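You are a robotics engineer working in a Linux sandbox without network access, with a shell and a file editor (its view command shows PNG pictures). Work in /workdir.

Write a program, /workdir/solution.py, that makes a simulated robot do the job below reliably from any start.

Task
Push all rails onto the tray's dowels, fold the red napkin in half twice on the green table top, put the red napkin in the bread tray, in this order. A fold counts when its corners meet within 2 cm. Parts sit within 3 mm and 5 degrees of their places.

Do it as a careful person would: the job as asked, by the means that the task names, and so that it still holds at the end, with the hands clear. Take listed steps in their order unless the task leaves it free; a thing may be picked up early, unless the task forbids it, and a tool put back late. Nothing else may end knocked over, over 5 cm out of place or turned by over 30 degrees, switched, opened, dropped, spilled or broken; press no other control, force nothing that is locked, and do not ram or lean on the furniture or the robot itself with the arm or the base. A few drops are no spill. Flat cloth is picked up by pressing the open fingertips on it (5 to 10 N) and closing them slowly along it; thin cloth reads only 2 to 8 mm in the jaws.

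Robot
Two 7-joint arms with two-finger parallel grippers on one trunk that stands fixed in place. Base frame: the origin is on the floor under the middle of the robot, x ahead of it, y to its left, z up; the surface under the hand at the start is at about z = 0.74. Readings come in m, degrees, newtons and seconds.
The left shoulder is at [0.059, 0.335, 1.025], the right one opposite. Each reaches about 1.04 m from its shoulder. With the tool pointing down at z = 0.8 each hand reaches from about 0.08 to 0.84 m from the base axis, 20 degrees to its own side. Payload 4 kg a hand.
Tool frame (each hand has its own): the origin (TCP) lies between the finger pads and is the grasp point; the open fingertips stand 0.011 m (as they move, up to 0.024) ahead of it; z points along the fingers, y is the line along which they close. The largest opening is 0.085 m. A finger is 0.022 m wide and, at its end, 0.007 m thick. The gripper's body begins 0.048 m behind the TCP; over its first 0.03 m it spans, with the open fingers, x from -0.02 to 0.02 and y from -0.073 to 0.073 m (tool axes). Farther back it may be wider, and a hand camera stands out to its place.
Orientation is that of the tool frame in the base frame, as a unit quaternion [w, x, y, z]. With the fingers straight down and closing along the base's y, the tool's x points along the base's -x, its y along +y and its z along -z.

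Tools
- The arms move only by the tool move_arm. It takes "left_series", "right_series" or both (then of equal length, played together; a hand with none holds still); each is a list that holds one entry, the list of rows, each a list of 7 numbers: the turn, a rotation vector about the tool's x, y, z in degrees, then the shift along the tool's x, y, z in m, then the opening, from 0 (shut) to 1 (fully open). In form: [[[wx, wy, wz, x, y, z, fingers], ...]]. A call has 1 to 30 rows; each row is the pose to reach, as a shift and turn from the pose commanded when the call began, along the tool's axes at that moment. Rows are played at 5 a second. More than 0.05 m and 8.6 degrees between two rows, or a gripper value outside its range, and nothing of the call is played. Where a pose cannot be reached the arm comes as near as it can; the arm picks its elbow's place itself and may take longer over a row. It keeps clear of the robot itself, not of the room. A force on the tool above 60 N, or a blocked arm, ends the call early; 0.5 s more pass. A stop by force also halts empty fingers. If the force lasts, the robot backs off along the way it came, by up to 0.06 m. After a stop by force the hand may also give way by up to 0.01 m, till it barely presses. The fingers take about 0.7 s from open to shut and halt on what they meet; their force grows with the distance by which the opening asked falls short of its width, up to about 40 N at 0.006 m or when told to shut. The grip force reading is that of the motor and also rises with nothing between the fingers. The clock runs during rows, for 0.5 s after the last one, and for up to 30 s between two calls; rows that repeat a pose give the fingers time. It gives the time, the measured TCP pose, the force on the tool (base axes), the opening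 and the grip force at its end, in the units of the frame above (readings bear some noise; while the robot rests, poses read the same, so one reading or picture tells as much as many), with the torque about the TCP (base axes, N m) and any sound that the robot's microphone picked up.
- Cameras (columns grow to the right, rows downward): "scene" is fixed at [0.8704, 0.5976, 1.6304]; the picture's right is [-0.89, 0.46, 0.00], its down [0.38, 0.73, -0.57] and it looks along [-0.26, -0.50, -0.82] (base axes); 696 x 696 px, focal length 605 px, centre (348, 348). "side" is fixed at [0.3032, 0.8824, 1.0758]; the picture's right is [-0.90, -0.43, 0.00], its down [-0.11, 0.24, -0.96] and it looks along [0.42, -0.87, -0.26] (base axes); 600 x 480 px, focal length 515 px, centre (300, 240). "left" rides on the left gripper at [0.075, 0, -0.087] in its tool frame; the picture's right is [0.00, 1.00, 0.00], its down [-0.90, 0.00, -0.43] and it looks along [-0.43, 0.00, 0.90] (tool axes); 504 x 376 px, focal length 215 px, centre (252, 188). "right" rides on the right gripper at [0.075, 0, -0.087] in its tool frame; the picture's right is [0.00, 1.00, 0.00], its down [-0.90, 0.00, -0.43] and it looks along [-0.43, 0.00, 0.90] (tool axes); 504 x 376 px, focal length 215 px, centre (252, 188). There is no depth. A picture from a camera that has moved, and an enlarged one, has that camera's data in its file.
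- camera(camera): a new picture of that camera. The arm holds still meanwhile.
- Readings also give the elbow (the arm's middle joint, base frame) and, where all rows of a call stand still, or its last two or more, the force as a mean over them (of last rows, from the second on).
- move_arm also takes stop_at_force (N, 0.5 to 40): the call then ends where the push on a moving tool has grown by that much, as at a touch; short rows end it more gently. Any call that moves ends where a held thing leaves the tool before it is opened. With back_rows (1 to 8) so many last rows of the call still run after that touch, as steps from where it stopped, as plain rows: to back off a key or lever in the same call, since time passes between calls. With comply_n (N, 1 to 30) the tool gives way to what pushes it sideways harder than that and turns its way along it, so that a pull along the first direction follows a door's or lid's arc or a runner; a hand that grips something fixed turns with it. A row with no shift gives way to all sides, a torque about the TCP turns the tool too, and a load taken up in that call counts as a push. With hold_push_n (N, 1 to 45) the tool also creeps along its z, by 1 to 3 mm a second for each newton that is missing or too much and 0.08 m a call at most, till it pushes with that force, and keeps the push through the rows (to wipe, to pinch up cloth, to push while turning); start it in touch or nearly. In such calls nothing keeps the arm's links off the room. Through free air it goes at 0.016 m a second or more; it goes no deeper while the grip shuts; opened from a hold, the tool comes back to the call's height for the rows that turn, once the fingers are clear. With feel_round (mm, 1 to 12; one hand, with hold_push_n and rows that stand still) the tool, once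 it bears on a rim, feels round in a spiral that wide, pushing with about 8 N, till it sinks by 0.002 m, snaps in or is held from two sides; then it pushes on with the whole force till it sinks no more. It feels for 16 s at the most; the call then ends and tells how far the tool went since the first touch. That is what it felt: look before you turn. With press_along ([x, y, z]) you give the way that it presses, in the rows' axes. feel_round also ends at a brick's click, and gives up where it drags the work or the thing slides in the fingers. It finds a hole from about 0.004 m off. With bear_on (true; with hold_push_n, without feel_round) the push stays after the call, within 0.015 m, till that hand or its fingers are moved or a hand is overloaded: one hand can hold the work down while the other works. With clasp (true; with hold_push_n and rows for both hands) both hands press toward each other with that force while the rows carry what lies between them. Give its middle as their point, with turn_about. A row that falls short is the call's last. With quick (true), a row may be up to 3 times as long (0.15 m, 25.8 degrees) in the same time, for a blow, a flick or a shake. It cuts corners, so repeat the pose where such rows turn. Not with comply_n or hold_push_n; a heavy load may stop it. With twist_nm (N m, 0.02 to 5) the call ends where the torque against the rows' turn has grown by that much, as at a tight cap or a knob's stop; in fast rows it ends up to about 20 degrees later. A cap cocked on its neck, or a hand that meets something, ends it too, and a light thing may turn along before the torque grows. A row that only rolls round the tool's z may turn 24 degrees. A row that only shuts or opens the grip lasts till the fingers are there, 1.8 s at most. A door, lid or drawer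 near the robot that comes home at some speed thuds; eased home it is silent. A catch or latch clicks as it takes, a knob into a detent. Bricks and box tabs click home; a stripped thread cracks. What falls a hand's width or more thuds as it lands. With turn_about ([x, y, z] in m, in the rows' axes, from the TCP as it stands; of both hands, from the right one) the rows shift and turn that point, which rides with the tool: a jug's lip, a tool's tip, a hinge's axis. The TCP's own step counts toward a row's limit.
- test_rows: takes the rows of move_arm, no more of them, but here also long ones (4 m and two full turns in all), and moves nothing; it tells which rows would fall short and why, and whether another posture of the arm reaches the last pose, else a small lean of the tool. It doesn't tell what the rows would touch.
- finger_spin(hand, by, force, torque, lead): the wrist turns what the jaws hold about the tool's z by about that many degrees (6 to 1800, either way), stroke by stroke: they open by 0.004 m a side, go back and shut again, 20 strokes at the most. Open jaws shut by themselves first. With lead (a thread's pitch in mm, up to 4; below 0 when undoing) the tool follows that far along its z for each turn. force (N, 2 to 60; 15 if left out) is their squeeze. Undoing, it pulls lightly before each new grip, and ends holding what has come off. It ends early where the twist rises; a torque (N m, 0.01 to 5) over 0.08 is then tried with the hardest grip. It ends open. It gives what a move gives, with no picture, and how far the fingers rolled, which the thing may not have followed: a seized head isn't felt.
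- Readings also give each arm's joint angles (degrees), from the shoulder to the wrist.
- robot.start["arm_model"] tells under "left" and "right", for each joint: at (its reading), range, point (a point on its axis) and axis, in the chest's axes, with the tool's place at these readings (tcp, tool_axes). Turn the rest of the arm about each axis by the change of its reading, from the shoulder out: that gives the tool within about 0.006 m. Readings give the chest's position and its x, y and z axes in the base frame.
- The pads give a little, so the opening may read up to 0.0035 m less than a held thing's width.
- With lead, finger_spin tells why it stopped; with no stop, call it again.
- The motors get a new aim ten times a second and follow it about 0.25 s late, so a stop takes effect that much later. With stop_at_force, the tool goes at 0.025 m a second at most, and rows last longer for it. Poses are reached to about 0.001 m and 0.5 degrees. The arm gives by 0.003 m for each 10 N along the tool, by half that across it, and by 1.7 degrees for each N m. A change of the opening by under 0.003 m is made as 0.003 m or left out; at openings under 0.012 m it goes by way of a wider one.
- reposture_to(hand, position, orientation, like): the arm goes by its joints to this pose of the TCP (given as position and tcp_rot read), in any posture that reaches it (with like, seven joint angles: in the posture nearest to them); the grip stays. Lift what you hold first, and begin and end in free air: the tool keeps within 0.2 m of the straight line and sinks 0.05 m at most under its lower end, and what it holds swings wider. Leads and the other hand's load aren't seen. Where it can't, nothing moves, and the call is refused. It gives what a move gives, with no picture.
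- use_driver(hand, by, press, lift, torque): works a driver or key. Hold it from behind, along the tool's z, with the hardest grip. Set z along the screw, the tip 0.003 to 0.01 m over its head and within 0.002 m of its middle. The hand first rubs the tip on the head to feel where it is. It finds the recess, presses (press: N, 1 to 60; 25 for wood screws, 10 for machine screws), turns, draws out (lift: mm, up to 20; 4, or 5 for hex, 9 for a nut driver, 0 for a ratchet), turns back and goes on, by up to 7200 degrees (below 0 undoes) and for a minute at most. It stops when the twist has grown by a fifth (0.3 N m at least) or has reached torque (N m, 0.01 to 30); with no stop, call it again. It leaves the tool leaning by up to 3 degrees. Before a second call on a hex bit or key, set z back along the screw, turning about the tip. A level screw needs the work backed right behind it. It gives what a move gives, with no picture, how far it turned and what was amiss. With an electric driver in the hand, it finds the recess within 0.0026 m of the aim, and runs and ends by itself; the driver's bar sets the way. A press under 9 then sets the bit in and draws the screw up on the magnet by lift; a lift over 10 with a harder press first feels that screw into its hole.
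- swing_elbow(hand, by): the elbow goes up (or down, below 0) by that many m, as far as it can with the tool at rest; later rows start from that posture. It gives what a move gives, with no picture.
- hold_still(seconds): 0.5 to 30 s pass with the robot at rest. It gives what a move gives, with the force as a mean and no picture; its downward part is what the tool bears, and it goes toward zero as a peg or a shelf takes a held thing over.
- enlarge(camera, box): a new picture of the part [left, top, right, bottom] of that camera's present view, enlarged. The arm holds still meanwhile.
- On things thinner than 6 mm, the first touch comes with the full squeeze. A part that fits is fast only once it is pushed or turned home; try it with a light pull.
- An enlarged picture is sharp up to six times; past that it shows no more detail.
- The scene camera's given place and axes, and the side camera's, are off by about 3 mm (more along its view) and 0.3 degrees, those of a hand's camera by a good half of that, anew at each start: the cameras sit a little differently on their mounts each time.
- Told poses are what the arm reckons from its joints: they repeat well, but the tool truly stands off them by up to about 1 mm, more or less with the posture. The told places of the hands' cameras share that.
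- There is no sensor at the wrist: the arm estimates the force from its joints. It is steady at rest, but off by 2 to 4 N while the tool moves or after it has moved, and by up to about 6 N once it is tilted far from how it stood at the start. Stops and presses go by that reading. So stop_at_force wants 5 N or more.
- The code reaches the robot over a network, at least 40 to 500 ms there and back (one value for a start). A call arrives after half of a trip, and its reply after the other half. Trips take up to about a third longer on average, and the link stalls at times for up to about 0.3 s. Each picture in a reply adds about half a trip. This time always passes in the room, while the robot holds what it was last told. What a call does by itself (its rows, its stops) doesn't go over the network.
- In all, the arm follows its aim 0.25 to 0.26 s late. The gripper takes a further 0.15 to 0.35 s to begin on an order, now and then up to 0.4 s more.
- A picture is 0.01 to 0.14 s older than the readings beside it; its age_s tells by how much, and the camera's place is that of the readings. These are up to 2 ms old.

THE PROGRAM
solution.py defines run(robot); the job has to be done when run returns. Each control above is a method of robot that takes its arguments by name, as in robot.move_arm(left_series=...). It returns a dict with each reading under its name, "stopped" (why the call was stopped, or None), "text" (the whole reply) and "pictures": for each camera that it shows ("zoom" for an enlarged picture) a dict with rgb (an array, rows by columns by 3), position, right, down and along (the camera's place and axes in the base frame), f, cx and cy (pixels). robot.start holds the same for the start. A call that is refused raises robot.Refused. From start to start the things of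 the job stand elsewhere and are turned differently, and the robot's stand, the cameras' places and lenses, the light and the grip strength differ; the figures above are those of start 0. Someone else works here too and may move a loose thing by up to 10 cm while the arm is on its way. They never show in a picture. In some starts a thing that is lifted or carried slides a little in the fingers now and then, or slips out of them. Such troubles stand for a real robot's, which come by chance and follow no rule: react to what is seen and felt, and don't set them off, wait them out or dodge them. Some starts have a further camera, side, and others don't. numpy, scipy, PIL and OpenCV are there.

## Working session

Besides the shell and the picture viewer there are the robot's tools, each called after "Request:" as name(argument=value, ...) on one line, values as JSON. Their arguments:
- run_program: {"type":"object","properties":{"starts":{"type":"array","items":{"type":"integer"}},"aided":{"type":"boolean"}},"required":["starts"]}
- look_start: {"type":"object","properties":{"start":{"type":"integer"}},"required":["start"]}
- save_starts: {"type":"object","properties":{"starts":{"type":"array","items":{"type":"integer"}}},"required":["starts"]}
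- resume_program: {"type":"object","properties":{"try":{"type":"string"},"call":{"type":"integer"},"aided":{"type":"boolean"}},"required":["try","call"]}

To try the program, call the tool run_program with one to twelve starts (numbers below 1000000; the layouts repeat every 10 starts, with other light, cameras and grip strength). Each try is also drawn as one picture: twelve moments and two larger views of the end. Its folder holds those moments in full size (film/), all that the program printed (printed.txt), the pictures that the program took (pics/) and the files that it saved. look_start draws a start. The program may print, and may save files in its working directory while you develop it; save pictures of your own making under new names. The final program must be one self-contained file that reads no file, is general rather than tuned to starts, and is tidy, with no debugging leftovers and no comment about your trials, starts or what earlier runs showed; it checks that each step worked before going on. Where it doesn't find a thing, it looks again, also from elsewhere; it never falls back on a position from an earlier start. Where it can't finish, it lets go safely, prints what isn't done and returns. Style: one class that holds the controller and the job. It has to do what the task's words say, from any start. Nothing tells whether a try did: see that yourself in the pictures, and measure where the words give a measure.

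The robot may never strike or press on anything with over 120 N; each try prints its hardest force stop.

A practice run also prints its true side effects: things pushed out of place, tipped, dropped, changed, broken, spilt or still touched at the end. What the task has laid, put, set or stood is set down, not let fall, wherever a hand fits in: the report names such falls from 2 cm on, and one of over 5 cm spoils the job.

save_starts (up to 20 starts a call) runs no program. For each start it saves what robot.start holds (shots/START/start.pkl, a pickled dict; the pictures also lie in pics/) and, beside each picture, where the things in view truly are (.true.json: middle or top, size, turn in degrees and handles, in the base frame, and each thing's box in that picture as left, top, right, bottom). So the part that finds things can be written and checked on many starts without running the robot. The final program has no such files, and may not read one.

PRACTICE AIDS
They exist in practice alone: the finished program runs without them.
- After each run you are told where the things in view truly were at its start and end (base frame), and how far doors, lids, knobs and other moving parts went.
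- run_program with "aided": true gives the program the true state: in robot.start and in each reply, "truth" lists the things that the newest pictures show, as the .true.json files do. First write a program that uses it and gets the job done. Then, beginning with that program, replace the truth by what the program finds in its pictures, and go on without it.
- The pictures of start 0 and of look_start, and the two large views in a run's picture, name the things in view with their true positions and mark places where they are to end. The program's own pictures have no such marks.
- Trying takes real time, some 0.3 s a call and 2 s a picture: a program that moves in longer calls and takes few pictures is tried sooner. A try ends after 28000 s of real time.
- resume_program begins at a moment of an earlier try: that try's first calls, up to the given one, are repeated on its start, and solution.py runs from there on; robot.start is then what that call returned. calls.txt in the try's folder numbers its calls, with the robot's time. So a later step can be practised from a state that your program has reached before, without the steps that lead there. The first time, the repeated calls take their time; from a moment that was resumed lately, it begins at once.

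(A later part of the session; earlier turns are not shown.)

```bash
cd /workdir; cat dev/c0.py dev/c3.py; cat tools/last.py tools/viz.py tools/show.py
```

```text
# ---- cloth experiments (truth used)
def _nap(job, cam="scene", say=""):
    job.look(cam)
    t = _true(job, "napkin")[0]
    c = np.array(t["own_corners"])
    print("Nap %s [%d] open %.2f top %.3f" % (say, job.robot.n, t["lies_open"], t["top_z"]), str(np.round(c * 1000).astype(int).tolist()).replace(" ", ""))
    return c
def _tip(point, R): return np.asarray(point, float) - TIP * R[:, 2]
def _pinch(job, hand, point, R, opening=0.45, sweep=np.zeros(3)):
    point = np.r_[point[:2], job.table_z]
    job.travel({hand: [job.rise(hand, 0.1), Way(_tip(point + 0.075 * UP, R), R, opening), Way(_tip(point + 0.018 * UP, R))]})
    job.move(hand, _tip(point - 0.012 * UP, R), step=0.005, stop_at_force=6)
    z = job.pose(hand).p[2]
    job.move(hand, job.aim[hand].p + sweep, opening=0.0, rows=10, hold_push_n=8, press_along=[*map(float, -R[2])])
    print("Pinch", hand, "touch z %.4f end z %.4f" % (z, job.pose(hand).p[2]), "gap", job.gap(hand), "grip", job.now[hand + "_grip_force"])
def _grips(job, say=""):
    print("Grips", say, [(job.gap(h), job.now[h + "_grip_force"]) for h in HANDS], [job.now[h + "_ft_force"] for h in HANDS])
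def _cams(job):
    for c in ("left", "right", "side"):
        try: job.robot.camera(camera=c)
        except Exception: pass
def _lookout(job, y=0.05):
    job.travel({h: [job.rise(h, 0.13), Way(np.array([0.6, y + 0.2 * SIDE[h], job.table_z + 0.25]), tool(0, 25), 1.0)] for h in HANDS}, settle=1)
def _pat(job, h, p, R, to=None, force=5):
    p = np.r_[p[:2], job.table_z]
    job.travel({h: [job.rise(h, 0.07), Way(_tip(p + 0.05 * UP, R), R, 0.0), Way(_tip(p + 0.02 * UP, R))]})
    job.move(h, _tip(p - 0.005 * UP, R), step=0.005, stop_at_force=force)
    print("Pat z %.4f" % (job.pose(h).p[2] - TIP - job.table_z), job.now[h + "_ft_force"])
    if to is not None: job.shift(h, to, step=0.005)
    job.shift(h, 0.06 * UP)
def _arc(a, b, h):
    return [a + (b - a) * s + UP * h * u for s, u in ((0.06, 0.25), (0.4, 0.95), (0.55, 1.0), (0.85, 0.4), (1.0, 0.0))]
_SB = [180, 170, 440, 365]
def _flap(job, hand, edge, inward, R, capture=0.03, opening=0.5, drag=0.004):
    """edge: point on the cloth's edge; R: closing axis along `inward`."""
    half = opening * JAW / 2
    low = TIP * R[:, 2] - np.sign(R[2, 0]) * 0.011 * R[:, 0] * min(1, abs(R[2, 0]) * 5)
    p = np.r_[(edge + (capture - half) * inward)[:2], job.table_z] - low
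    job.travel({hand: [job.rise(hand, 0.1), Way(p + 0.06 * UP, R, opening), Way(p + 0.014 * UP)]})
    job.move(hand, p - 0.012 * UP, step=0.005, stop_at_force=6)
    z = job.pose(hand).p[2]
    job.move(hand, job.aim[hand].p + (half - drag) * inward, opening=0.0, rows=8, hold_push_n=7, press_along=[*map(float, -R[2])])
    print("Flap", hand, "touch %.4f end %.4f" % (z - p[2], job.pose(hand).p[2] - p[2]), "gap", job.gap(hand), "grip", job.now[hand + "_grip_force"], "t", job.robot.t)
def _scoopR(h, pitch, splay): return turn([0, -1, 0], pitch) @ tool(90 * SIDE[h], -splay)
def _slide(job, h, a, ha, b, hb, opening=1.0):
    z = job.table_z
    job.travel({h: [job.rise(h, 0.1), Way(np.r_[a[:2], z + 0.07], tool(ha), opening), Way(np.r_[a[:2], z + 0.035])]})
    job.move(h, np.r_[a[:2], z], step=0.005, stop_at_force=5)
    job.move(h, np.r_[b[:2], job.aim[h].p[2]], tool(hb), step=0.02, hold_push_n=4)
    print("Slid z %.4f" % (job.pose(h).p[2] - z), job.now[h + "_ft_force"], job.robot.t)
    job.shift(h, 0.07 * UP)

def _way(h, e, lean, splay, op=None):
    R = _scoopR(h, lean, splay); return Way(np.asarray(e, float) - TIP * R[:, 2], R, op)
def _scoop(job, ys, splay, lean=72):
    z, ex = job.table_z, 0.51
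    E = {h: np.array([ex - 0.003, y, z + 0.003]) for h, y in ys.items()}
    job.travel({h: [job.rise(h, 0.12), _way(h, E[h] + [-0.03, 0.02 * SIDE[h], 0.12], 55, splay, 0.5), _way(h, E[h] + [-0.05, 0, 0.012], lean, splay)] for h in E})
    job.play({h: [_way(h, E[h], lean, splay)] for h in E}, step=0.02, settle=1); job.look("side", _SB)
    job.play({h: [Way(opening=0.0)] for h in E}, rows=3); _grips(job, "scooped"); _nap(job, say="scooped"); job.look(list(E)[0], [126, 90, 378, 278])
    print("Joints", [np.round(job.now[h + "_joint angles"]).astype(int).tolist() for h in E], [np.round(job.now[h + "_elbow"], 2).tolist() for h in E])
    return E
def _scoopfold(job, held, low, splay, inset=0.014):
    z = job.table_z
    tips = dict(zip(HANDS, held))
    E = _scoop(job, {h: tips[h][1] - SIDE[h] * inset for h in HANDS}, splay)
    flap = {h: E[h][0] - tips[h][0] for h in HANDS}
    W = E["left"][1] - E["right"][1]; yc = 0.0
    def go(*pts, **k): job.play({h: [_way(h, [x, yc + SIDE[h] * W / 2, z + dz], lean, splay) for x, dz, lean in pts] for h in HANDS}, **k)
    go((0.51, 0.04, 60), (0.57, 0.2, 35), (0.55, 0.325, 25), step=0.04); _nap(job, say="hung"); job.look("side")
    go((0.58, 0.29, 25), (0.66, 0.24, 25), (0.79, 0.11, 35), step=0.035); c = _nap(job, say="laid"); job.look("side", _SB)
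    x = low(c)[0][0]
    go((x + 0.15, 0.125, 35), (x + 0.075, 0.05, 45), step=0.025, settle=1); c = _nap(job, say="near"); job.look("left")
    ends = dict(zip(HANDS, low(c)))
    along = unit((ends["left"] - ends["right"]) * [1, 1, 0]); out = np.cross(along, UP)
    mid = ends["left"] - inset * along - W / 2 * along
    G = {h: np.r_[(mid + SIDE[h] * W / 2 * along + (flap[h] + 0.002) * out)[:2], z + 0.017] for h in HANDS}
    job.play({h: [_way(h, G[h], 50, splay)] for h in HANDS}, step=0.015, settle=1); _nap(job, say="over"); job.look("side", _SB)
    print("At", [np.round(job.pose(h).p + TIP * job.pose(h).R[:, 2], 3) for h in HANDS], flap)
    job.play({h: [Way(opening=0.17)] for h in HANDS}, settle=1)
    job.play({h: [Way(job.aim[h].p + [-0.045, 0, 0.012]), Way(job.aim[h].p + [-0.06, 0.02 * SIDE[h], 0.08])] for h in HANDS}, step=0.015)
    _lookout(job, yc); c = _nap(job, say="fold"); job.look("side", _SB)
    return c
def _carry(job, c):
    z = job.table_z; h = "right"
    tip = c.mean(0); mid = tip + [0.075, -0.07, 0]
    _slide(job, h, mid, -90, np.array([0.51 - 0.028 + 0.075, -0.05]), -90)
    c = _nap(job, say="slid")
    E = _scoop(job, {h: c[:, 1].mean() - 0.045}, 0)[h]
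    t = job.tray.p + [-0.035, 0.03, 0]; f = z + TRAY_TOP
    def go(*pts, **k): job.play({h: [_way(h, p, lean, 0) for p, lean in pts]}, **k)
    go((E + [0.005, 0, 0.04], 60), (E + [0.08, 0, 0.21], 20), step=0.035); job.look("side"); _nap(job, say="up")
    go(([t[0] + 0.085, t[1], f + 0.2], 15), ([t[0] + 0.085, t[1], f + 0.15], 15), step=0.04, settle=1)
    go(([t[0] + 0.04, t[1], f + 0.11], 20), ([t[0] - 0.045, t[1], f + 0.018], 35), step=0.02, settle=1); _nap(job, say="down"); job.look(h)
    job.move(h, opening=0.2, settle=1)
    job.shift(h, -0.07 * job.aim[h].R[:, 2], step=0.015)
    job.travel({h: [Way(np.r_[t[:2] + [-0.04, 0], z + 0.2], tool(0, 25), 1.0)]}); job.look(h); _nap(job, say="end")
def _main(job):
    c = _nap(job, say="start")
    near = (c[1] + c[2]) / 2
    def low(c): return [(c[0] + c[3]) / 2, (c[0] + c[3]) / 2 - [0, 0.15, 0]]
    c = _scoopfold(job, [near, near + [0, -0.15, 0]], low, 13)
    _carry(job, c)
import sys,re; sys.path.insert(0,'/workdir/tools')
from viz import *
d=glob.glob(f'/workdir/runs/{sys.argv[1]}*')[0]; pat=sys.argv[2]; n=int(sys.argv[3]); cols=int(sys.argv[4]); w=int(sys.argv[5])
fs=[f for f in sorted(glob.glob(d+'/pics/*.png')) if re.search(pat,f.split('/')[-1])][-n:]
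def fit(im):
    h=int(im.shape[1]*0.75); a=max(0,(im.shape[0]-h)//2+(40 if im.shape[0]==im.shape[1] else 0)); return im[a:a+h]
sheet([gain(fit(load(f)['rgb'])) for f in fs],'/tmp/m.png',cols,w,[f.split('/')[-1][:-4] for f in fs])
import numpy as np, json, cv2, glob, pickle
from PIL import Image
def load(png):
    d=json.load(open(png[:-4]+'.json'))
    for k in ('position','right','down','along'): d[k]=np.array(d[k])
    d['rgb']=np.array(Image.open(png).convert('RGB')); return d
def proj(c,P):
    P=np.asarray(P,float)-c['position']; z=P@c['along']
    return np.stack([c['cx']+c['f']*(P@c['right'])/z,c['cy']+c['f']*(P@c['down'])/z],-1)
def back(c,uv,z):
    uv=np.asarray(uv,float); d=c['along']+((uv[...,0:1]-c['cx'])*c['right']+(uv[...,1:2]-c['cy'])*c['down'])/c['f']
    return c['position']+d*((z-c['position'][2])/d[...,2:3])
def top(c,z,x0,x1,y0,y1,res):
    X,Y=np.meshgrid(np.arange(x0,x1,res),np.arange(y0,y1,res),indexing='ij')
    uv=proj(c,np.stack([X,Y,np.full_like(X,z)],-1)).astype(np.float32)-0.5
    return cv2.remap(c['rgb'],uv[...,0],uv[...,1],cv2.INTER_CUBIC)
def gain(im,g=None):
    g=g or 235/max(1,np.percentile(im,99.5)); return np.clip(im*g,0,255).astype(np.uint8)
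def sheet(ims,out,cols=4,w=None,labels=None):
    ims=[np.array(Image.open(i).convert('RGB')) if isinstance(i,str) else i for i in ims]
    ims=[np.dstack([i]*3) if i.ndim==2 else i for i in ims]
    if w: ims=[cv2.resize(i,(w,int(i.shape[0]*w/i.shape[1])),interpolation=cv2.INTER_AREA) for i in ims]
    H=max(i.shape[0] for i in ims); W=max(i.shape[1] for i in ims); rows=-(-len(ims)//cols)
    S=np.zeros((H*rows,W*min(cols,len(ims)),3),np.uint8)
    for j,i in enumerate(ims):
        i=np.ascontiguousarray(i).copy()
        if labels: cv2.putText(i,str(labels[j]),(3,14),0,0.45,(255,255,0),1)
        S[j//cols*H:j//cols*H+i.shape[0],j%cols*W:j%cols*W+i.shape[1]]=i
    Image.fromarray(S).save(out)
import sys; sys.path[:0]=['/workdir/tools','/tmp']
import viz, pickle, numpy as np, glob, os
from sol import *
class _R: pass
def job(start=0):
    r=_R(); r.start=pickle.load(open(f'/workdir/shots/{start}/start.pkl','rb')); return Job(r)
def masks(v):
    return np.dstack([v['napkin']*255+v['rail']*110+v['tray']*230,v['green']*140+v['tray']*200,v['rail']*255]).astype(np.uint8)
def views(j,run,names):
    d=glob.glob(f'/workdir/runs/{run}*')[0]+'/pics/'
    out=[]
    for n in names:
        f=glob.glob(d+n+'*.png')[0]; cam=os.path.basename(f)[4:-4]
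        out.append(j.classify('right' if cam=='zoom' else cam,viz.load(f)))
    return out
import sol, zlib, re
_src=open('/workdir/dev/trace.py').read(); exec(_src[_src.index('def _rich'):_src.index('_RESUME = None')], vars(sol))
def at(run,call):
    """Job with the state after `call` calls of a run (offline)."""
    j=job(0); vars(j).update(sol._rich(pickle.loads(zlib.decompress(pickle.load(open(f'/workdir/runs/{run}/state.pkl','rb'))[call])))); return j
_M=np.array([[0,1,0],[-.9023,0,-.431],[-.431,0,.9023]]).T
def pic(run,call):
    """file of the picture taken by call number `call` (1-based as in log.txt)"""
    d=f'/workdir/runs/{run}'; L=[l.split() for l in open(d+'/calls.txt') if l[0].isdigit()]
    fs=[f for f in sorted(glob.glob(d+'/pics/*.png')) if not os.path.basename(f).startswith('000')]
    k=[int(l[0]) for l in L if l[-1] in ('camera','enlarge')]
    return fs[k.index(call)-len(k)]
def see(run,call,cam=None):
    """(job, view) for the picture of that call, with the calibrated camera place"""
    j=at(run,call-1); f=pic(run,call); c=viz.load(f); cam=cam or os.path.basename(f)[4:-4].replace('zoom','right')
    class R:
        def camera(s,camera): return {"pictures":{camera:c}}
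    j.robot=R()
    if cam in HANDS:
        Rt=np.stack([c['right'],c['down'],c['along']],1)@_M.T; q=Rotation.from_matrix(Rt).as_quat()
        j.now=dict(j.now); j.now.update({cam+'_position':c['position']-Rt@[.075,0,-.087],cam+'_tcp_rot':[q[3],*q[:3]],cam+'_finger_gap':j.opening[cam]*JAW})
    return j,j.look(cam)
def draw(j,v,pose,boxes,z=2):
    im=cv2.resize(viz.gain(v['rgb']),None,fx=z,fy=z); P=lambda u: tuple(np.round(u*z+(z-1)/2).astype(int).tolist())
    for b in boxes:
        pts,nrm,off,_=j.edge_offsets(v,pose,b,0.003)
        for u in project(v,pose.p+j.outline(v,pose,b)[0]@pose.R.T): cv2.circle(im,P(u),1,(255,255,0),-1)
        for u in project(v,pose.p+pts@pose.R.T)+nrm*off[:,None]: cv2.circle(im,P(u),1,(255,0,255),-1)
    return im
```

```bash
cd /workdir; cat src/d_rails.py
```

```text
    # ------------------------------------------------------------------ the tray

    def lookout(self, hand, y=None):
        """The ways to a place, by default at its own side, from where a hand looks down."""
        y = 0.36 * SIDE[hand] if y is None else y
        return [self.rise(hand, 0.13), Way(np.array([0.62, y, self.table_z + 0.25]), tool(0, 25), 1.0)]

    def survey(self, aside=0.0):
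        """Pictures of the table from both hands and from the scene camera."""
        self.travel({"left": self.lookout("left", 0.36 + aside),
                     "right": self.lookout("right", -0.12 + aside)}, settle=1)
        for hand in set(HANDS) - self.calibrated:
            self.calibrate(hand)
        views = [self.look(camera) for camera in (*HANDS, "scene")]
        self.map_table(views)
        return views

    @staticmethod
    def tray_boxes(slots):
        """The tray's base and the rails in these slots."""
        boxes = [Box(TRAY_SIZE, "tray", "green")]
        for kind, x, y in (SLOTS[slot] for slot in slots):
            size = RAIL_SIZE[kind][[1, 0, 2]] if kind == "short" else RAIL_SIZE[kind]
            boxes.append(Box(size, "rail", "backdrop", np.array([x, y, (TRAY_SIZE[2] + size[2]) / 2])))
        return boxes

    def find_tray(self, views):
        """Find the tray anywhere in these views."""
        wood = self.mapped(views, "tray", TRAY_TOP) > 0
        wood = largest(morph(wood & self.table, cv2.MORPH_OPEN, 6))
        evidence = np.where(self.mapped(views, "green", TRAY_TOP) > 0, -1.0, wood)
        for _, pose in self.find_rectangles(evidence, {"tray": TRAY_SIZE[:2]}, 0.45, 1):
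            if self.tray is not None and pose.R[:, 0] @ self.tray.R[:, 0] < 0:
                pose = Pose(pose.p, turn(UP, 180) @ pose.R)
            pose = Pose(pose.p + (TRAY_TOP - TRAY_SIZE[2] / 2) * UP, pose.R)
            pose, support = self.fit_body(views, pose, self.tray_boxes(SLOTS),
                                          [0.05, 0.05, 0, 0, 0, 10], 0.02)
            if min(support[:2].max(), support[2:].max()) > 0.15 or self.seated:
                self.tray = pose
                return
        raise Setback("the tray is not in view")

    def track_tray(self, views, radius=0.012):
        """Refine the tray's pose from close views; True if two of its edges confirm it."""
        boxes = self.tray_boxes(self.seated if self.carried else SLOTS)
        pose, support = self.fit_body(views, self.tray, boxes, [0.01, 0.01, 0, 0, 0, 3], radius)
        confirmed = min(support[:2].max(), support[2:].max()) > 0.1 and support.sum() > 0.45
        if confirmed:
            self.tray = pose
        return confirmed

    def view_tray(self):
        """A picture from above the tray, which is looked for again if it is not there."""
        for attempt in range(3):
            above = np.r_[self.tray.p[:2] - [0.125, 0], self.table_z + 0.26]
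            self.travel({"right": [self.rise("right", 0.12),
                                   Way(above, tool(0, 25), None if self.carried else 1.0)]}, settle=1)
            view = self.look("right")
            if self.track_tray([view], 0.02):
                return view
            self.find_tray([view, self.look("scene")][:2 if attempt else 1])
        raise Setback("the tray cannot be made out")

    def measure_tray(self):
        """Find the tray; its known size checks the table's height, its dowels its far end."""
        for aside in (0.0, -0.2, 0.2, 0.0):
            try:
                self.find_tray(self.survey(aside))
                view = self.view_tray()
                break
            except Setback as setback:
                print("Looking again:", setback)
        else:
            raise Setback("the tray was not found")
        self.map_table([view])
        self.travel({"right": [Way(np.r_[self.tray.p[:2] - [0.04, 0], self.table_z + 0.19])]}, settle=1)
        view = self.look("right")
        pose, support = self.fit_body([view], self.tray, self.tray_boxes(()),
                                      [0.02, 0.02, 0.02, 0, 0, 3], 0.015)
        if support[:2].min() > 0.3 and abs(pose.p[2] - self.tray.p[2]) > 0.004:
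            self.tray, self.table_z = pose, pose.p[2] - TRAY_TOP + TRAY_SIZE[2] / 2
        self.track_tray([view], 0.005)
        grey = cv2.GaussianBlur(view["light"], (0, 0), 0.7)
        relief = np.sqrt(np.abs(cv2.blur((grey - cv2.medianBlur(grey, 5)) ** 2, (9, 9))))
        _, x, _ = SLOTS["divider"]
        dowels = np.array([[[end * x, side * RAIL_HOLE["short"], 0.02] for side in (-1, 1)]
                           for end in (1, -1)])
        ahead, behind = sample(relief, project(view, self.tray.p + dowels @ self.tray.R.T)).sum(1)
        if behind > 2 * ahead:
            self.tray = Pose(self.tray.p, turn(UP, 180) @ self.tray.R)

    def slot_pose(self, slot, tray=None):
        """Where a slot's rail sits; its x is the heading from which the hand brings it."""
        tray = self.tray if tray is None else tray
        kind, x, y = SLOTS[slot]
        pose = compose(tray, Pose(np.array([x, y, TRAY_SIZE[2] / 2 + 0.015]),
                                  turn(UP, 90 if kind == "short" else 0)))
        if pose.R[:, 0] @ level(-90 if kind == "short" else 0) < 0:
            pose = Pose(pose.p, turn(UP, 180) @ pose.R)
        return pose

    def slot_in_reach(self, slot, tray=None):
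        grasp = self.rail_grasp(SLOTS[slot][0], self.slot_pose(slot, tray))
        return self.spare_reach("right", grasp.p + 0.04 * UP, grasp.R)

    def handle(self):
        """The dowel (tray frame) by which the tray is slid: a near one, away from the napkin."""
        end = -np.sign(self.tray.R[0, 0])
        return np.array([end * SLOTS["far"][1], end * RAIL_HOLE["short"], 0.0])

    def slide_tray(self, by):
        """Lift the tray's near end by a dowel, clear of the table's edge, and slide it."""
        hand, R = "right", tool(heading_of(self.tray.R[:, 0] * np.sign(self.tray.R[0, 0])))
        height = self.table_z + TRAY_TOP + TIP + 0.003

        def dowel():
            return np.r_[(self.tray.p + self.tray.R @ self.handle())[:2], height]

        self.travel({hand: [self.rise(hand, 0.11), Way(dowel() + 0.05 * UP, R, 0.36)]})
        self.track_tray([self.look(hand)], 0.006)
        if self.move(hand, dowel(), step=0.015, stop_at_force=10):
            self.shift(hand, 0.05 * UP)
            raise Setback("the fingers met something beside the dowel")
        self.move(hand, opening=0.0)
        held = 0.004 < self.gap(hand) < 0.011
        if held:
            there = self.aim[hand].p
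            self.play({hand: [Way(there + 0.006 * UP), Way(there + by + 0.006 * UP),
                              Way(there + by)]}, step=0.016, rows=2)
            self.tray = Pose(self.tray.p + by, self.tray.R)
        self.move(hand, opening=0.36)
        self.shift(hand, 0.06 * UP)
        if not held:
            raise Setback("the dowel was missed")

    def draw_tray_near(self, slot):
        """Slide the tray toward the robot until a slot is in reach."""
        for _ in range(4):
            if self.slot_in_reach(slot) > 0:
                return
            if self.tray_home is None:
                self.tray_home = self.tray
            way = unit(self.tray.R @ (self.handle() * [1.85, 1, 0]))
            for distance in np.arange(0.01, 0.3, 0.004):
                tray = Pose(self.tray.p + distance * way, self.tray.R)
                if self.slot_in_reach(slot, tray) > 0.013 or self.inside_table(tray.p) < 0.07:
                    break
            self.slide_tray(distance * way)
            self.view_tray()
        raise Setback("the tray's far dowels stay out of reach")

    def put_tray_back(self):
        for _ in range(4):
            if self.tray_home is None or np.linalg.norm(self.tray.p - self.tray_home.p) < 0.02:
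                self.tray_home = None
                return
            self.slide_tray((self.tray_home.p - self.tray.p
                             + (self.tray_home.R - self.tray.R) @ self.handle()) * [1, 1, 0])
            self.view_tray()
        raise Setback("the tray does not go back to its place")

    # ------------------------------------------------------------------ the rails

    def on_tray(self, point):
        return (np.abs(self.tray.R.T @ (point - self.tray.p))[:2] < TRAY_SIZE[:2] / 2 + 0.02).all()

    def find_rails(self, views, near=None):
        """The loose rails; with `near`, in a view from above that place, also those that lie flat."""
        base = TRAY_TOP if near is not None and self.on_tray(near) else 0.0
        for view in views:
            view["loose"] = view["rail"] & ~view["gripper"]
            for slot in self.seated:
                view["loose"] &= ~silhouette(view, self.slot_pose(slot), RAIL_SIZE[SLOTS[slot][0]] + 0.005)
        green, rail, tray, napkin = (self.mapped(views, name, base + 0.027) > 0
                                     for name in ("green", "loose", "tray", "napkin"))
        rail &= morph(self.table | footprint(self.tray, *TRAY_SIZE[:2]), cv2.MORPH_DILATE, 4)
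        sizes = {(kind, True): size[:2] for kind, size in RAIL_SIZE.items()}
        if near is not None:
            rail &= np.linalg.norm(self.grid[..., :2] - near[:2], axis=-1) < 0.25
            sizes.update({(kind, False): size[::2] for kind, size in RAIL_SIZE.items()})
        evidence = np.select([green, rail, tray | napkin], [-1.0, 1.0, -0.5], 0.0)
        return [Rail(kind, Pose(pose.p + (base + (0.015 if standing else 0.008)) * UP, pose.R), standing)
                for (kind, standing), pose
                in self.find_rectangles(evidence, sizes, 0.55 if base else 0.8, 12)
                if self.inside_table(pose.p) > 0.02 or self.on_tray(pose.p)]

    @staticmethod
    def rail_grasp(kind, pose, ahead=None):
        """The hand's pose on a rail: leaning along it, with the hole ahead in the camera's view."""
        if ahead is None:
            ahead = 0.012 if kind == "long" else 0.0
        return Pose(pose.p + pose.R @ [ahead, 0, 0.016], pose.R @ tool(0, RAIL_LEAN))

    def facing(self, hand, rail):
        """The hand's spare reach at a rail, and the rail's pose, turned end for end if that helps."""
        options = []
        for half_turns in (0, 1):
            pose = Pose(rail.pose.p, turn(UP, 180 * half_turns) @ rail.pose.R)
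            grasp = self.rail_grasp(rail.kind, pose)
            if abs(heading_of(pose.R[:, 0])) < 110:
                options.append((self.spare_reach(hand, grasp.p + 0.07 * UP, grasp.R), pose))
        return max(options, key=lambda option: option[0])

    def grip_rail(self, hand, grasp, pose, step):
        """Go down to a grasp, or till the fingertips touch, and grip the rail that is at `pose`."""
        touched = self.move(hand, grasp.p, step=step, settle=1, stop_at_force=8)
        self.move(hand, self.pose(hand).p + 0.002 * UP if touched else None, opening=0.0)
        if not 0.012 < self.gap(hand) < 0.036:
            raise Setback("the jaws did not close on the rail")
        there = self.pose(hand)
        along = unit(np.cross(UP, there.R[:, 1]))
        middle = there.p + along * (along @ (pose.p - there.p))
        pose = Pose(np.r_[middle[:2], pose.p[2]], turn(UP, heading_of(along)))
        self.carried = hand, compose(inverse(there), pose), pose
        return self.carried[1]

    def pick_rail(self, hand, rail):
        """Grip a rail. Gives its pose in the tool's frame, or None if it does not stand there."""
        pose, other = self.facing(hand, rail)[1], HANDS[hand == "left"]
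        grasp = self.rail_grasp(rail.kind, pose)
        self.travel({hand: [self.rise(hand, 0.11), Way(grasp.p + 0.075 * UP, grasp.R, 0.5)],
                     other: self.lookout(other)}, settle=1)
        for _ in range(3):
            view = self.look(hand)
            found, support = self.fit_body([view], pose, [Box(RAIL_SIZE[rail.kind], "rail", "coloured")],
                                           [0.02, 0.01, 0, 0, 0, 4], 0.012)
            hole = self.find_hole(view, found, RAIL_HOLE[rail.kind], 0.008)
            if support[:2].max() < 0.3 or support[:2].min() < 0.1 or hole is None:
                return None
            moved, pose = np.linalg.norm(found.p - pose.p), found
            grasp = self.rail_grasp(rail.kind, pose)
            if moved < 0.006:
                break
            self.travel({hand: [Way(grasp.p + 0.075 * UP, grasp.R)]}, settle=1)
        self.move(hand, grasp.p + 0.032 * UP, grasp.R, 0.34, step=0.02)
        held = self.grip_rail(hand, grasp, pose, 0.005)
        if self.gap(hand) > 0.019:
            raise Setback("the jaws closed on more than the rail")
        return held

    def rescue_rail(self, hand, rail, place):
        """Take up a rail that lies flat or on top of something, and stand it at a free place."""
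        other, pose = HANDS[hand == "left"], self.facing(hand, rail)[1]
        self.travel({hand: [self.rise(hand, 0.13)], other: self.lookout(other)})
        for _ in range(3):
            R = pose.R @ tool(0, RAIL_LEAN)
            self.travel({hand: [Way(pose.p + 0.17 * UP - 0.04 * pose.R[:, 0], R, 1.0)]}, settle=1)
            view = self.look(hand)
            rails = self.find_rails([view], pose.p)
            if not rails:
                raise Setback("the rail is not where it was seen")
            found = min(rails, key=lambda found: np.linalg.norm(found.pose.p - pose.p))
            moved, pose = np.linalg.norm(found.pose.p - pose.p), self.facing(hand, found)[1]
            if np.linalg.norm(pose.p - rail.pose.p) > 0.06:
                raise Setback("the rail has been moved")
            if moved < 0.012:
                break
        along, across = np.meshgrid(np.linspace(-0.015, 0.015, 7),
                                    np.r_[-0.03:-0.018:0.002, 0.02:0.032:0.002])
        beside = np.stack([along, across, np.zeros_like(along)], -1)
        seats = [(self.slot_pose(slot), RAIL_HOLE[SLOTS[slot][0]]) for slot in SLOTS]
        dowels = np.array([seat.p + side * hole * seat.R[:, 0]
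                           for seat, hole in seats for side in (-1, 1)])
        dowels, hole = (dowels - pose.p) @ pose.R[:, :2], RAIL_HOLE[found.kind]
        caught = np.hypot(np.abs(dowels[:, 0]) - hole, dowels[:, 1]) < 0.009

        def merit(ahead):
            """Room for the fingers, reach, and nearness to a dowel that the rail has caught."""
            grasp = self.rail_grasp(found.kind, pose, ahead)
            room = sample(view["coloured"], project(view, pose.p + (beside + [ahead, 0, 0]) @ pose.R.T))
            in_the_way = (np.abs(dowels[~caught] - [ahead, 0]) < [0.022, 0.04]).all(1).any()
            spare = self.spare_reach(hand, grasp.p + 0.06 * UP, grasp.R)
            return (room.mean() - 0.5 * in_the_way + 50 * min(spare, 0)
                    - np.abs(ahead - np.r_[dowels[caught, 0], 0.05][0]) * (3 if caught.any() else 1))

        ahead = max((side * step for side in (1, -1) for step in np.arange(0.035, hole + 0.005, 0.01)),
                    key=merit)
        grasp = self.rail_grasp(found.kind, Pose(np.r_[pose.p[:2], self.table_z + 0.004], pose.R), ahead)
        self.travel({hand: [Way(grasp.p + 0.1 * UP, grasp.R, 0.55)]})
        self.grip_rail(hand, grasp, pose, 0.005)
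        flat, there = self.gap(hand) > 0.023, self.pose(hand)
        pose = self.carried[2]
        pose.p[2] = max(there.p[2] - 0.027, self.table_z) + (0.008 if flat else 0.015)
        held = compose(inverse(there), pose)
        self.carried = hand, held, pose
        if caught.any():
            self.draw_off_dowel(hand)
        if flat:
            hand, held = other, self.hand_over(hand, held, found.kind, ahead, place)
        self.lay_rail(hand, held, place, 0.03)

    def draw_off_dowel(self, hand):
        """Lift the held rail off a dowel; it is let down again if the tray comes along."""
        def edges():
            return self.fit_body([self.look(hand)], self.tray, self.tray_boxes(self.seated),
                                 [0.002, 0.002, 0, 0, 0, 0.5], 0.003)[1].sum()

        before, (p, R) = edges(), self.aim[hand]
        self.play({hand: [Way(p + height * UP, turn(UP, swing) @ R) for height, swing
                          in ((0.006, 2), (0.014, -2), (0.022, 2), (0.035, 0))]}, rows=4)
        if edges() < 0.4 * before:
            self.move(hand, p, step=0.005, stop_at_force=10)
            self.carried = None
            raise Setback("the rail sticks on a dowel")

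    def hand_over(self, giver, held, kind, ahead, place):
        """Pass a rail that was gripped lying flat to the other hand, which holds it upright."""
        taker = HANDS[giver == "left"]
        middle = np.array([0.66, np.clip(place.p[1], -0.05, 0.12), self.table_z + 0.13])
        given, taken = (Pose(middle, turn([1, 0, 0], -45 * SIDE[hand])) for hand in (giver, taker))
        offer = compose(given, inverse(held))
        grasp = self.rail_grasp(kind, taken, ahead - np.sign(ahead) * 0.125)
        self.travel({giver: [self.rise(giver, 0.13), Way(*offer)],
                     taker: [self.rise(taker, 0.13), Way(grasp.p + 0.08 * taken.R[:, 2], grasp.R, 0.6)]},
                    step=0.035)
        self.travel({taker: [Way(grasp.p)]}, step=0.02)
        self.move(taker, opening=0.0)
        if not 0.012 < self.gap(taker) < 0.02:
            self.move(taker, opening=0.6)
            self.shift(taker, 0.08 * taken.R[:, 2])
            self.travel({taker: self.lookout(taker)})
            raise Setback("the other hand did not get hold of the rail")
        self.move(giver, opening=0.65)
        self.carried = taker, compose(inverse(self.pose(taker)), taken), place
        self.shift(giver, 0.07 * given.R[:, 2], step=0.025)
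        self.travel({giver: self.lookout(giver)[1:]})
        return self.carried[1]

    def free_place(self, kind, views):
        """A free place for a rail that both hands reach."""
        things = sum(self.mapped(views, name, 0.0) for name in ("rail", "tray", "napkin")) > 0
        things = morph(things & (self.mapped(views, "green", 0.0) == 0), cv2.MORPH_OPEN, 1)
        room = cv2.distanceTransform((self.table & ~things).astype(np.uint8), cv2.DIST_L2, 5) * CELL
        middles = self.grid[::5, ::5][room[::5, ::5] > 0.02] + (self.table_z + 0.015) * UP
        middles = middles[middles[:, 1] > -0.15]
        best, half = (-0.012, None), RAIL_SIZE[kind][0] / 2
        for heading in np.arange(-40.0, 41.0, 5.0) if len(middles) else ():
            R = turn(UP, heading)
            grasp = self.rail_grasp(kind, Pose(middles, R))
            line = middles[:, None] + np.linspace(-half, half, 25)[:, None] * R[:, 0]
            spare = np.min([self.spare_reach(hand, grasp.p + 0.07 * UP, grasp.R) for hand in HANDS], 0)
            score = np.minimum(np.minimum(spare / 2, sample(room, cells(line)).min(1) - 0.025), 0.02)
            score -= 0.01 * np.abs(middles[:, 1] - 0.05) + 1e-5 * abs(heading)
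            if score.max() > best[0]:
                best = score.max(), Pose(middles[np.argmax(score)], R)
        if best[1] is None:
            raise Setback("there is no free place for a rail")
        return best[1]

    def lay_rail(self, hand, held, pose, doubt=0.012):
        """Carry the held rail to a pose on the table, set it down by touch and let go."""
        goal = compose(pose, inverse(held))
        self.travel({hand: [self.rise(hand, 0.075 + doubt), Way(goal.p + (0.042 + doubt) * UP, goal.R),
                            Way(goal.p + doubt * UP)]}, step=0.035)
        self.move(hand, goal.p - doubt * UP, step=0.004, stop_at_force=8)
        self.move(hand, opening=(self.gap(hand) + 0.011) / JAW)
        self.carried = None
        self.shift(hand, 0.05 * UP, step=0.025)

    def fetch_rail(self, kind, attempt):
        """Get a rail of this kind into the right hand, by way of the left one if need be."""
        views = self.survey((0.0, 0.0, 0.12, -0.12, -0.26)[attempt % 5])
        rails = [rail for rail in self.find_rails(views) if not self.on_tray(rail.pose.p)]
        wanted = sorted((rail for rail in rails if rail.kind == kind),
                        key=lambda rail: -self.facing("right", rail)[0])
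        if not wanted:
            raise Setback("no %s rail is in view" % kind)
        rail = wanted[attempt // 2 % len(wanted)]
        others = [other for other in rails if other is not rail
                  and np.linalg.norm(other.pose.p - rail.pose.p) < 0.1]
        if attempt % 4 == 3 and others:
            rail = min(others, key=lambda other: np.linalg.norm(other.pose.p - rail.pose.p))
        hand = "right" if self.facing("right", rail)[0] > 0 else max(
            HANDS, key=lambda hand: self.facing(hand, rail)[0])
        place = None if hand == "right" else self.free_place(rail.kind, views)
        held = self.pick_rail(hand, rail)
        if held is not None and hand == "right" and rail.kind == kind:
            return held
        place = place or self.free_place(rail.kind, views)
        if held is None:
            self.rescue_rail(hand, rail, place)
        else:
            self.lay_rail(hand, held, place)
        held = self.pick_rail("right", Rail(kind, place, True)) if rail.kind == kind else None
        if held is None:
            raise Setback("no %s rail stands at the free place" % kind)
        return held

    def rail_in_hand(self, kind, held, gripped=None):
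        """Measure the held rail's pose in the tool's frame, by its outline and its hole.

        `gripped` is the hole's place in the picture when the rail still stood on the table.
        """
        view = self.look("right", [126, 0, 378, 188])
        there, mark = self.pose("right"), np.array([RAIL_HOLE[kind], 0, 0.015])
        boxes, pose = [Box(RAIL_SIZE[kind], "rail", "coloured")], compose(there, held)
        pose, _ = self.fit_body([view], pose, boxes, [0.02, 0.003, 0, 0, 0, 1], 0.005)
        hole = self.find_hole(view, pose, mark[0], 0.025)
        if hole is None:
            raise Setback("the rail has slid far in the fingers")
        if gripped is not None and np.linalg.norm(hole - gripped) < 2.5:
            return held, hole, view
        slid = gripped is not None
        pose, support = self.fit_body([view], compose(there, held) if slid else pose, boxes,
                                      [0.02, 0.003, 0.01 * slid, 0, 5 * slid, 1], 0.005,
                                      [(view, mark, hole)])
        if support[:2].max() < 0.12:
            raise Setback("the held rail cannot be made out")
        return compose(inverse(there), pose), hole, view

    def push_rail(self, goal):
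        """From just over the dowels, push the held rail down to the hand's goal. True if home.

        A rail that bears on both dowels is felt round; one that has caught one of them is swung.
        """
        hand, down = "right", [*map(float, -goal.R[2])]

        def above():
            return self.pose(hand).p[2] - goal.p[2]

        self.shift(hand, -0.011 * UP, step=0.004, settle=1)
        if above() < DOWEL - 0.004:
            self.shift(hand, -(above() + 0.012) * UP, step=0.005, stop_at_force=7)
        for width in (1.0, 1.5, 2.0):
            there = self.pose(hand).p
            if above() > DOWEL - 0.004:
                self.move(hand, there, rows=3, hold_push_n=10, feel_round=3 * width, press_along=down)
            elif above() > 0.005:
                self.play({hand: [Way(there, turn(UP, 1.5 * width * side) @ goal.R)
                                  for side in (1, 0, -1, 0)]}, rows=6, hold_push_n=7, press_along=down)
        return above() < 0.005

    def seat_rail(self, slot, held):
        """Bring the held rail over its dowels, line it up by eye and push it home."""
        hand, kind = "right", SLOTS[slot][0]
        held, hole, _ = self.rail_in_hand(kind, held)
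        for attempt in range(4):
            seat = self.slot_pose(slot)
            inward = unit((self.tray.p - seat.p) * [1, 1, 0]) * (-1 if slot == "divider" else 1)
            goal = compose(seat, inverse(held))
            beside = goal.p + 0.03 * inward + 0.042 * UP
            if self.spare_reach(hand, beside, goal.R) < -0.015:
                raise Setback("the dowels are out of reach")
            ways = [Way(beside, goal.R)]
            if np.linalg.norm(beside - self.aim[hand].p) > 0.06:
                ways = [self.rise(hand, 0.115), Way(np.r_[beside[:2], self.table_z + 0.115], goal.R),
                        *ways]
            self.travel({hand: ways}, step=0.04, settle=1)
            held, hole, close = self.rail_in_hand(kind, held, hole)
            if not self.track_tray([self.look(hand), close]):
                self.view_tray()
                continue
            goal = compose(self.slot_pose(slot), inverse(held))
            self.move(hand, goal.p + 0.04 * UP, goal.R, step=0.02)
            self.trim(hand, Pose(goal.p + (DOWEL + (0.0045 if kind == "short" else 0.009)) * UP, goal.R))
            if kind == "long":
                self.shift(hand, -0.0045 * UP)
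            home = self.push_rail(goal)
            if home or self.pose(hand).p[2] < goal.p[2] + DOWEL - 0.006:
                self.move(hand, self.pose(hand).p, opening=0.34)
                self.carried = None
                self.shift(hand, 0.075 * UP, step=0.025, settle=1)
                self.aim[hand] = self.pose(hand)
                return
            self.shift(hand, 0.02 * UP, step=0.01)
        raise Setback("the rail does not go onto its dowels")

    def holes_at(self, view, slot):
        """Marks of the holes that a view from above, or its enlargement, shows in a slot's rail."""
        seat, hole, marks = self.slot_pose(slot), RAIL_HOLE[SLOTS[slot][0]], []
        top = seat.p + 0.015 * UP + np.linspace(-1, 1, 40)[:, None] * hole * seat.R[:, 0]
        if sample(view["coloured"], project(view, top[None, 4:-4])).mean() > 0.3:
            return marks
        for place, point in ((-hole, top[0]), (hole, top[-1])):
            close, uv = view, self.find_hole(view, seat, place, 0.005)
            if uv is None and not (marks and slot in self.seated):
                middle = np.clip(project(view, point), [63, 47], np.subtract(view["light"].shape[::-1], [63, 47]))
                close = self.look(view["camera"], [*map(int, np.r_[middle - [63, 47], middle + [63, 47]])])
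                uv = self.find_hole(close, seat, place, 0.005)
            if uv is not None:
                marks.append((close, self.tray.R.T @ (point - self.tray.p), uv))
        return marks

    def check_slots(self, view):
        """Note the slots in which a view from above shows a rail with both holes on the dowels."""
        holes = {slot: self.holes_at(view, slot) for slot in SLOTS}
        self.tray, _ = self.fit_body([view], self.tray, self.tray_boxes(self.seated),
                                     [0.003, 0.003, 0, 0, 0, 1], 0.004,
                                     [mark for slot in self.seated for mark in holes[slot]])
        distance = view["position"][2] - self.tray.p[2]
        self.seated = [slot for slot, marks in holes.items() if (slot in self.seated) + sum(
            np.linalg.norm(uv - project(close, self.tray.p + self.tray.R @ point))
            < 0.003 * close["f"] / distance for close, point, uv in marks) >= 2]

    def build_tray(self):
        """Push the five rails on; for those out of reach the tray is drawn nearer meanwhile."""
        self.measure_tray()
        shorts = sorted((slot for slot in SLOTS if SLOTS[slot][0] == "short"),
                        key=lambda slot: -self.slot_pose(slot).p[0])
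        failures = 0
        for _ in range(45):
            try:
                self.let_go()
                view = self.view_tray()
                self.check_slots(view)
                empty = [slot for slot in (*shorts, "right", "left") if slot not in self.seated]
                if not empty:
                    return self.put_tray_back()
                strays = [rail for rail in self.find_rails([view], self.tray.p)
                          if self.on_tray(rail.pose.p)]
                if strays:
                    rail = strays[failures % len(strays)]
                    self.rescue_rail("right", rail, self.free_place(rail.kind, self.survey()))
                    continue
                if empty[0] not in shorts[:2]:
                    self.put_tray_back()
                self.draw_tray_near(empty[0])
                self.seat_rail(empty[0], self.fetch_rail(SLOTS[empty[0]][0], failures))
                failures = 0
            except Setback as setback:
                print("Once more:", setback)
                failures += SLIPPED not in str(setback)
        raise Setback("not all rails are on their dowels")

    def let_go(self):
        """Put a rail that is still held back where it was taken, and open the hands."""
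        if self.carried is not None and self.gap(self.carried[0]) > 0.008:
            self.aim = {hand: self.pose(hand) for hand in HANDS}
            self.lay_rail(*self.carried, 0.02)
        self.carried = None
        for hand in HANDS:
            if self.opening[hand] < 0.1:
                self.move(hand, opening=0.4)
```

View /workdir/start0/pics/000_scene.png

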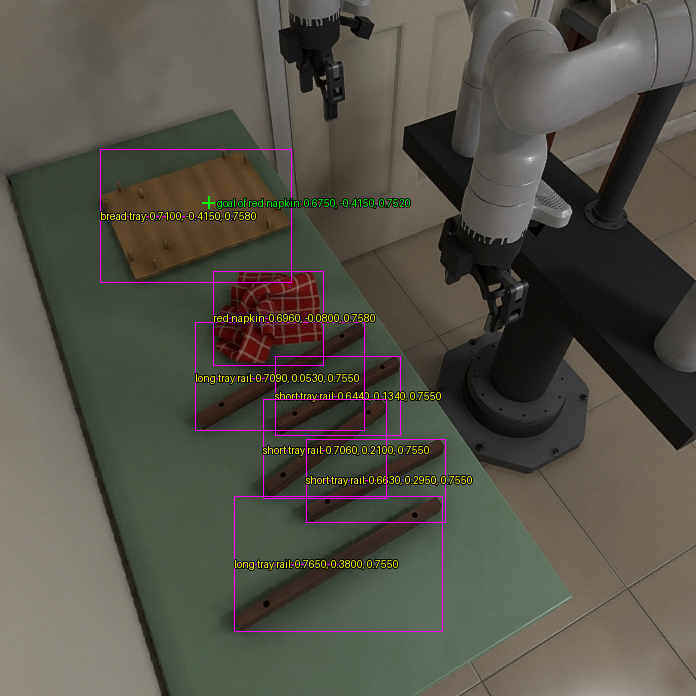

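```bash
cd /workdir; ls runs | tail -14; cat runs/033_start5/log.txt | cut -c1-220 | tail -40; echo; cat runs/034_start5/log.txt | cut -c1-220 | tail; python3 tools/last.py 033 "zoom|side" 12 4 400
```

```text
023_start11
023_start14
024_start3
024_start5
025_start5
026_start5
027_start5
028_start5
029_start5
030_start5
031_start5
032_start5
033_start5
034_start5
Nap start [244] open 0.49 top 0.754 [[555,201,741],[581,-118,741],[564,-111,749],[559,204,741]]
      [247] row 6 (right hand): touch 
Slid z 0.0123 [1.6, -0.6, 3.7] 362.0
Nap turned [250] open 0.48 top 0.754 [[799,115,741],[481,88,735],[487,106,750],[803,110,744]]
      [252]  ['left hand out of reach, approached as far as the arm can: row 12 (row 12: joint 4 at its end (1 is at the shoulder); short by 0.01 m and 2.0 degrees)']
Grips scooped {'left': np.float64(0.027000000000000024), 'right': np.float64(0.027000000000000024)} [(0.006, 5.9), (0.002, 43.5)] [[-9.5, 1.6, -0.7], [-11.3, -2.1, 2.9]]
Nap scooped [258] open 0.48 top 0.757 [[799,115,741],[496,85,744],[494,109,757],[803,109,744]]
J [array([ -6.,  89., -72., 136., -37., -96., -38.]), array([  74.,   59.,   41.,  135.,    8.,  -44., -153.])]
Nap hung [261] open 0.04 top 1.074 [[482,86,744],[480,82,1060],[481,109,1067],[486,84,741]]
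Nap laid [264] open 0.42 top 0.834 [[505,83,741],[770,81,820],[773,107,829],[498,82,741]]
Nap near [267] open 0.30 top 0.801 [[505,83,741],[580,81,790],[577,108,797],[497,82,741]]
Nap over [271] open 0.27 top 0.768 [[505,83,741],[534,76,756],[531,103,763],[497,82,741]]
At [array([0.535, 0.069, 0.757]), array([ 0.534, -0.048,  0.758])] {'left': array([0.534, 0.069, 0.757]), 'right': array([ 0.534, -0.048,  0.757])}
Nap fold [277] open 0.27 top 0.758 [[505,84,741],[528,77,743],[528,104,755],[497,82,741]]
END call 279 t 404.3

    c = _scoopfold(job, [near, near + [0, -0.15, 0]], low, 13)
  File "solution.py", line 1230, in _scoopfold
    E = _scoop(job, {h: tips[h][1] - SIDE[h] * inset for h in HANDS}, splay)
  File "solution.py", line 1222, in _scoop
    job.travel({h: [job.rise(h, 0.12), _way(h, E[h] + [-0.03, 0.02 * SIDE[h], 0.12], 55, splay, 0.5), _way(h, E[h] + [-0.05, 0, 0.012], lean, splay)] for h in E})
    ~~~~~~~~~~^^^^^^^^^^^^^^^^^^^^^^^^^^^^^^^^^^^^^^^^^^^^^^^^^^^^^^^^^^^^^^^^^^^^^^^^^^^^^^^^^^^^^^^^^^^^^^^^^^^^^^^^^^^^^^^^^^^^^^^^^^^^^^^^^^^^^^^^^^^^^^^^^^^^
  File "solution.py", line 266, in travel
    raise Setback("the %s hand does not get to its place" % " and ".join(paths))
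<run_path>.Setback: the left and right hand does not get to its place
END call 255 t 372.2
```

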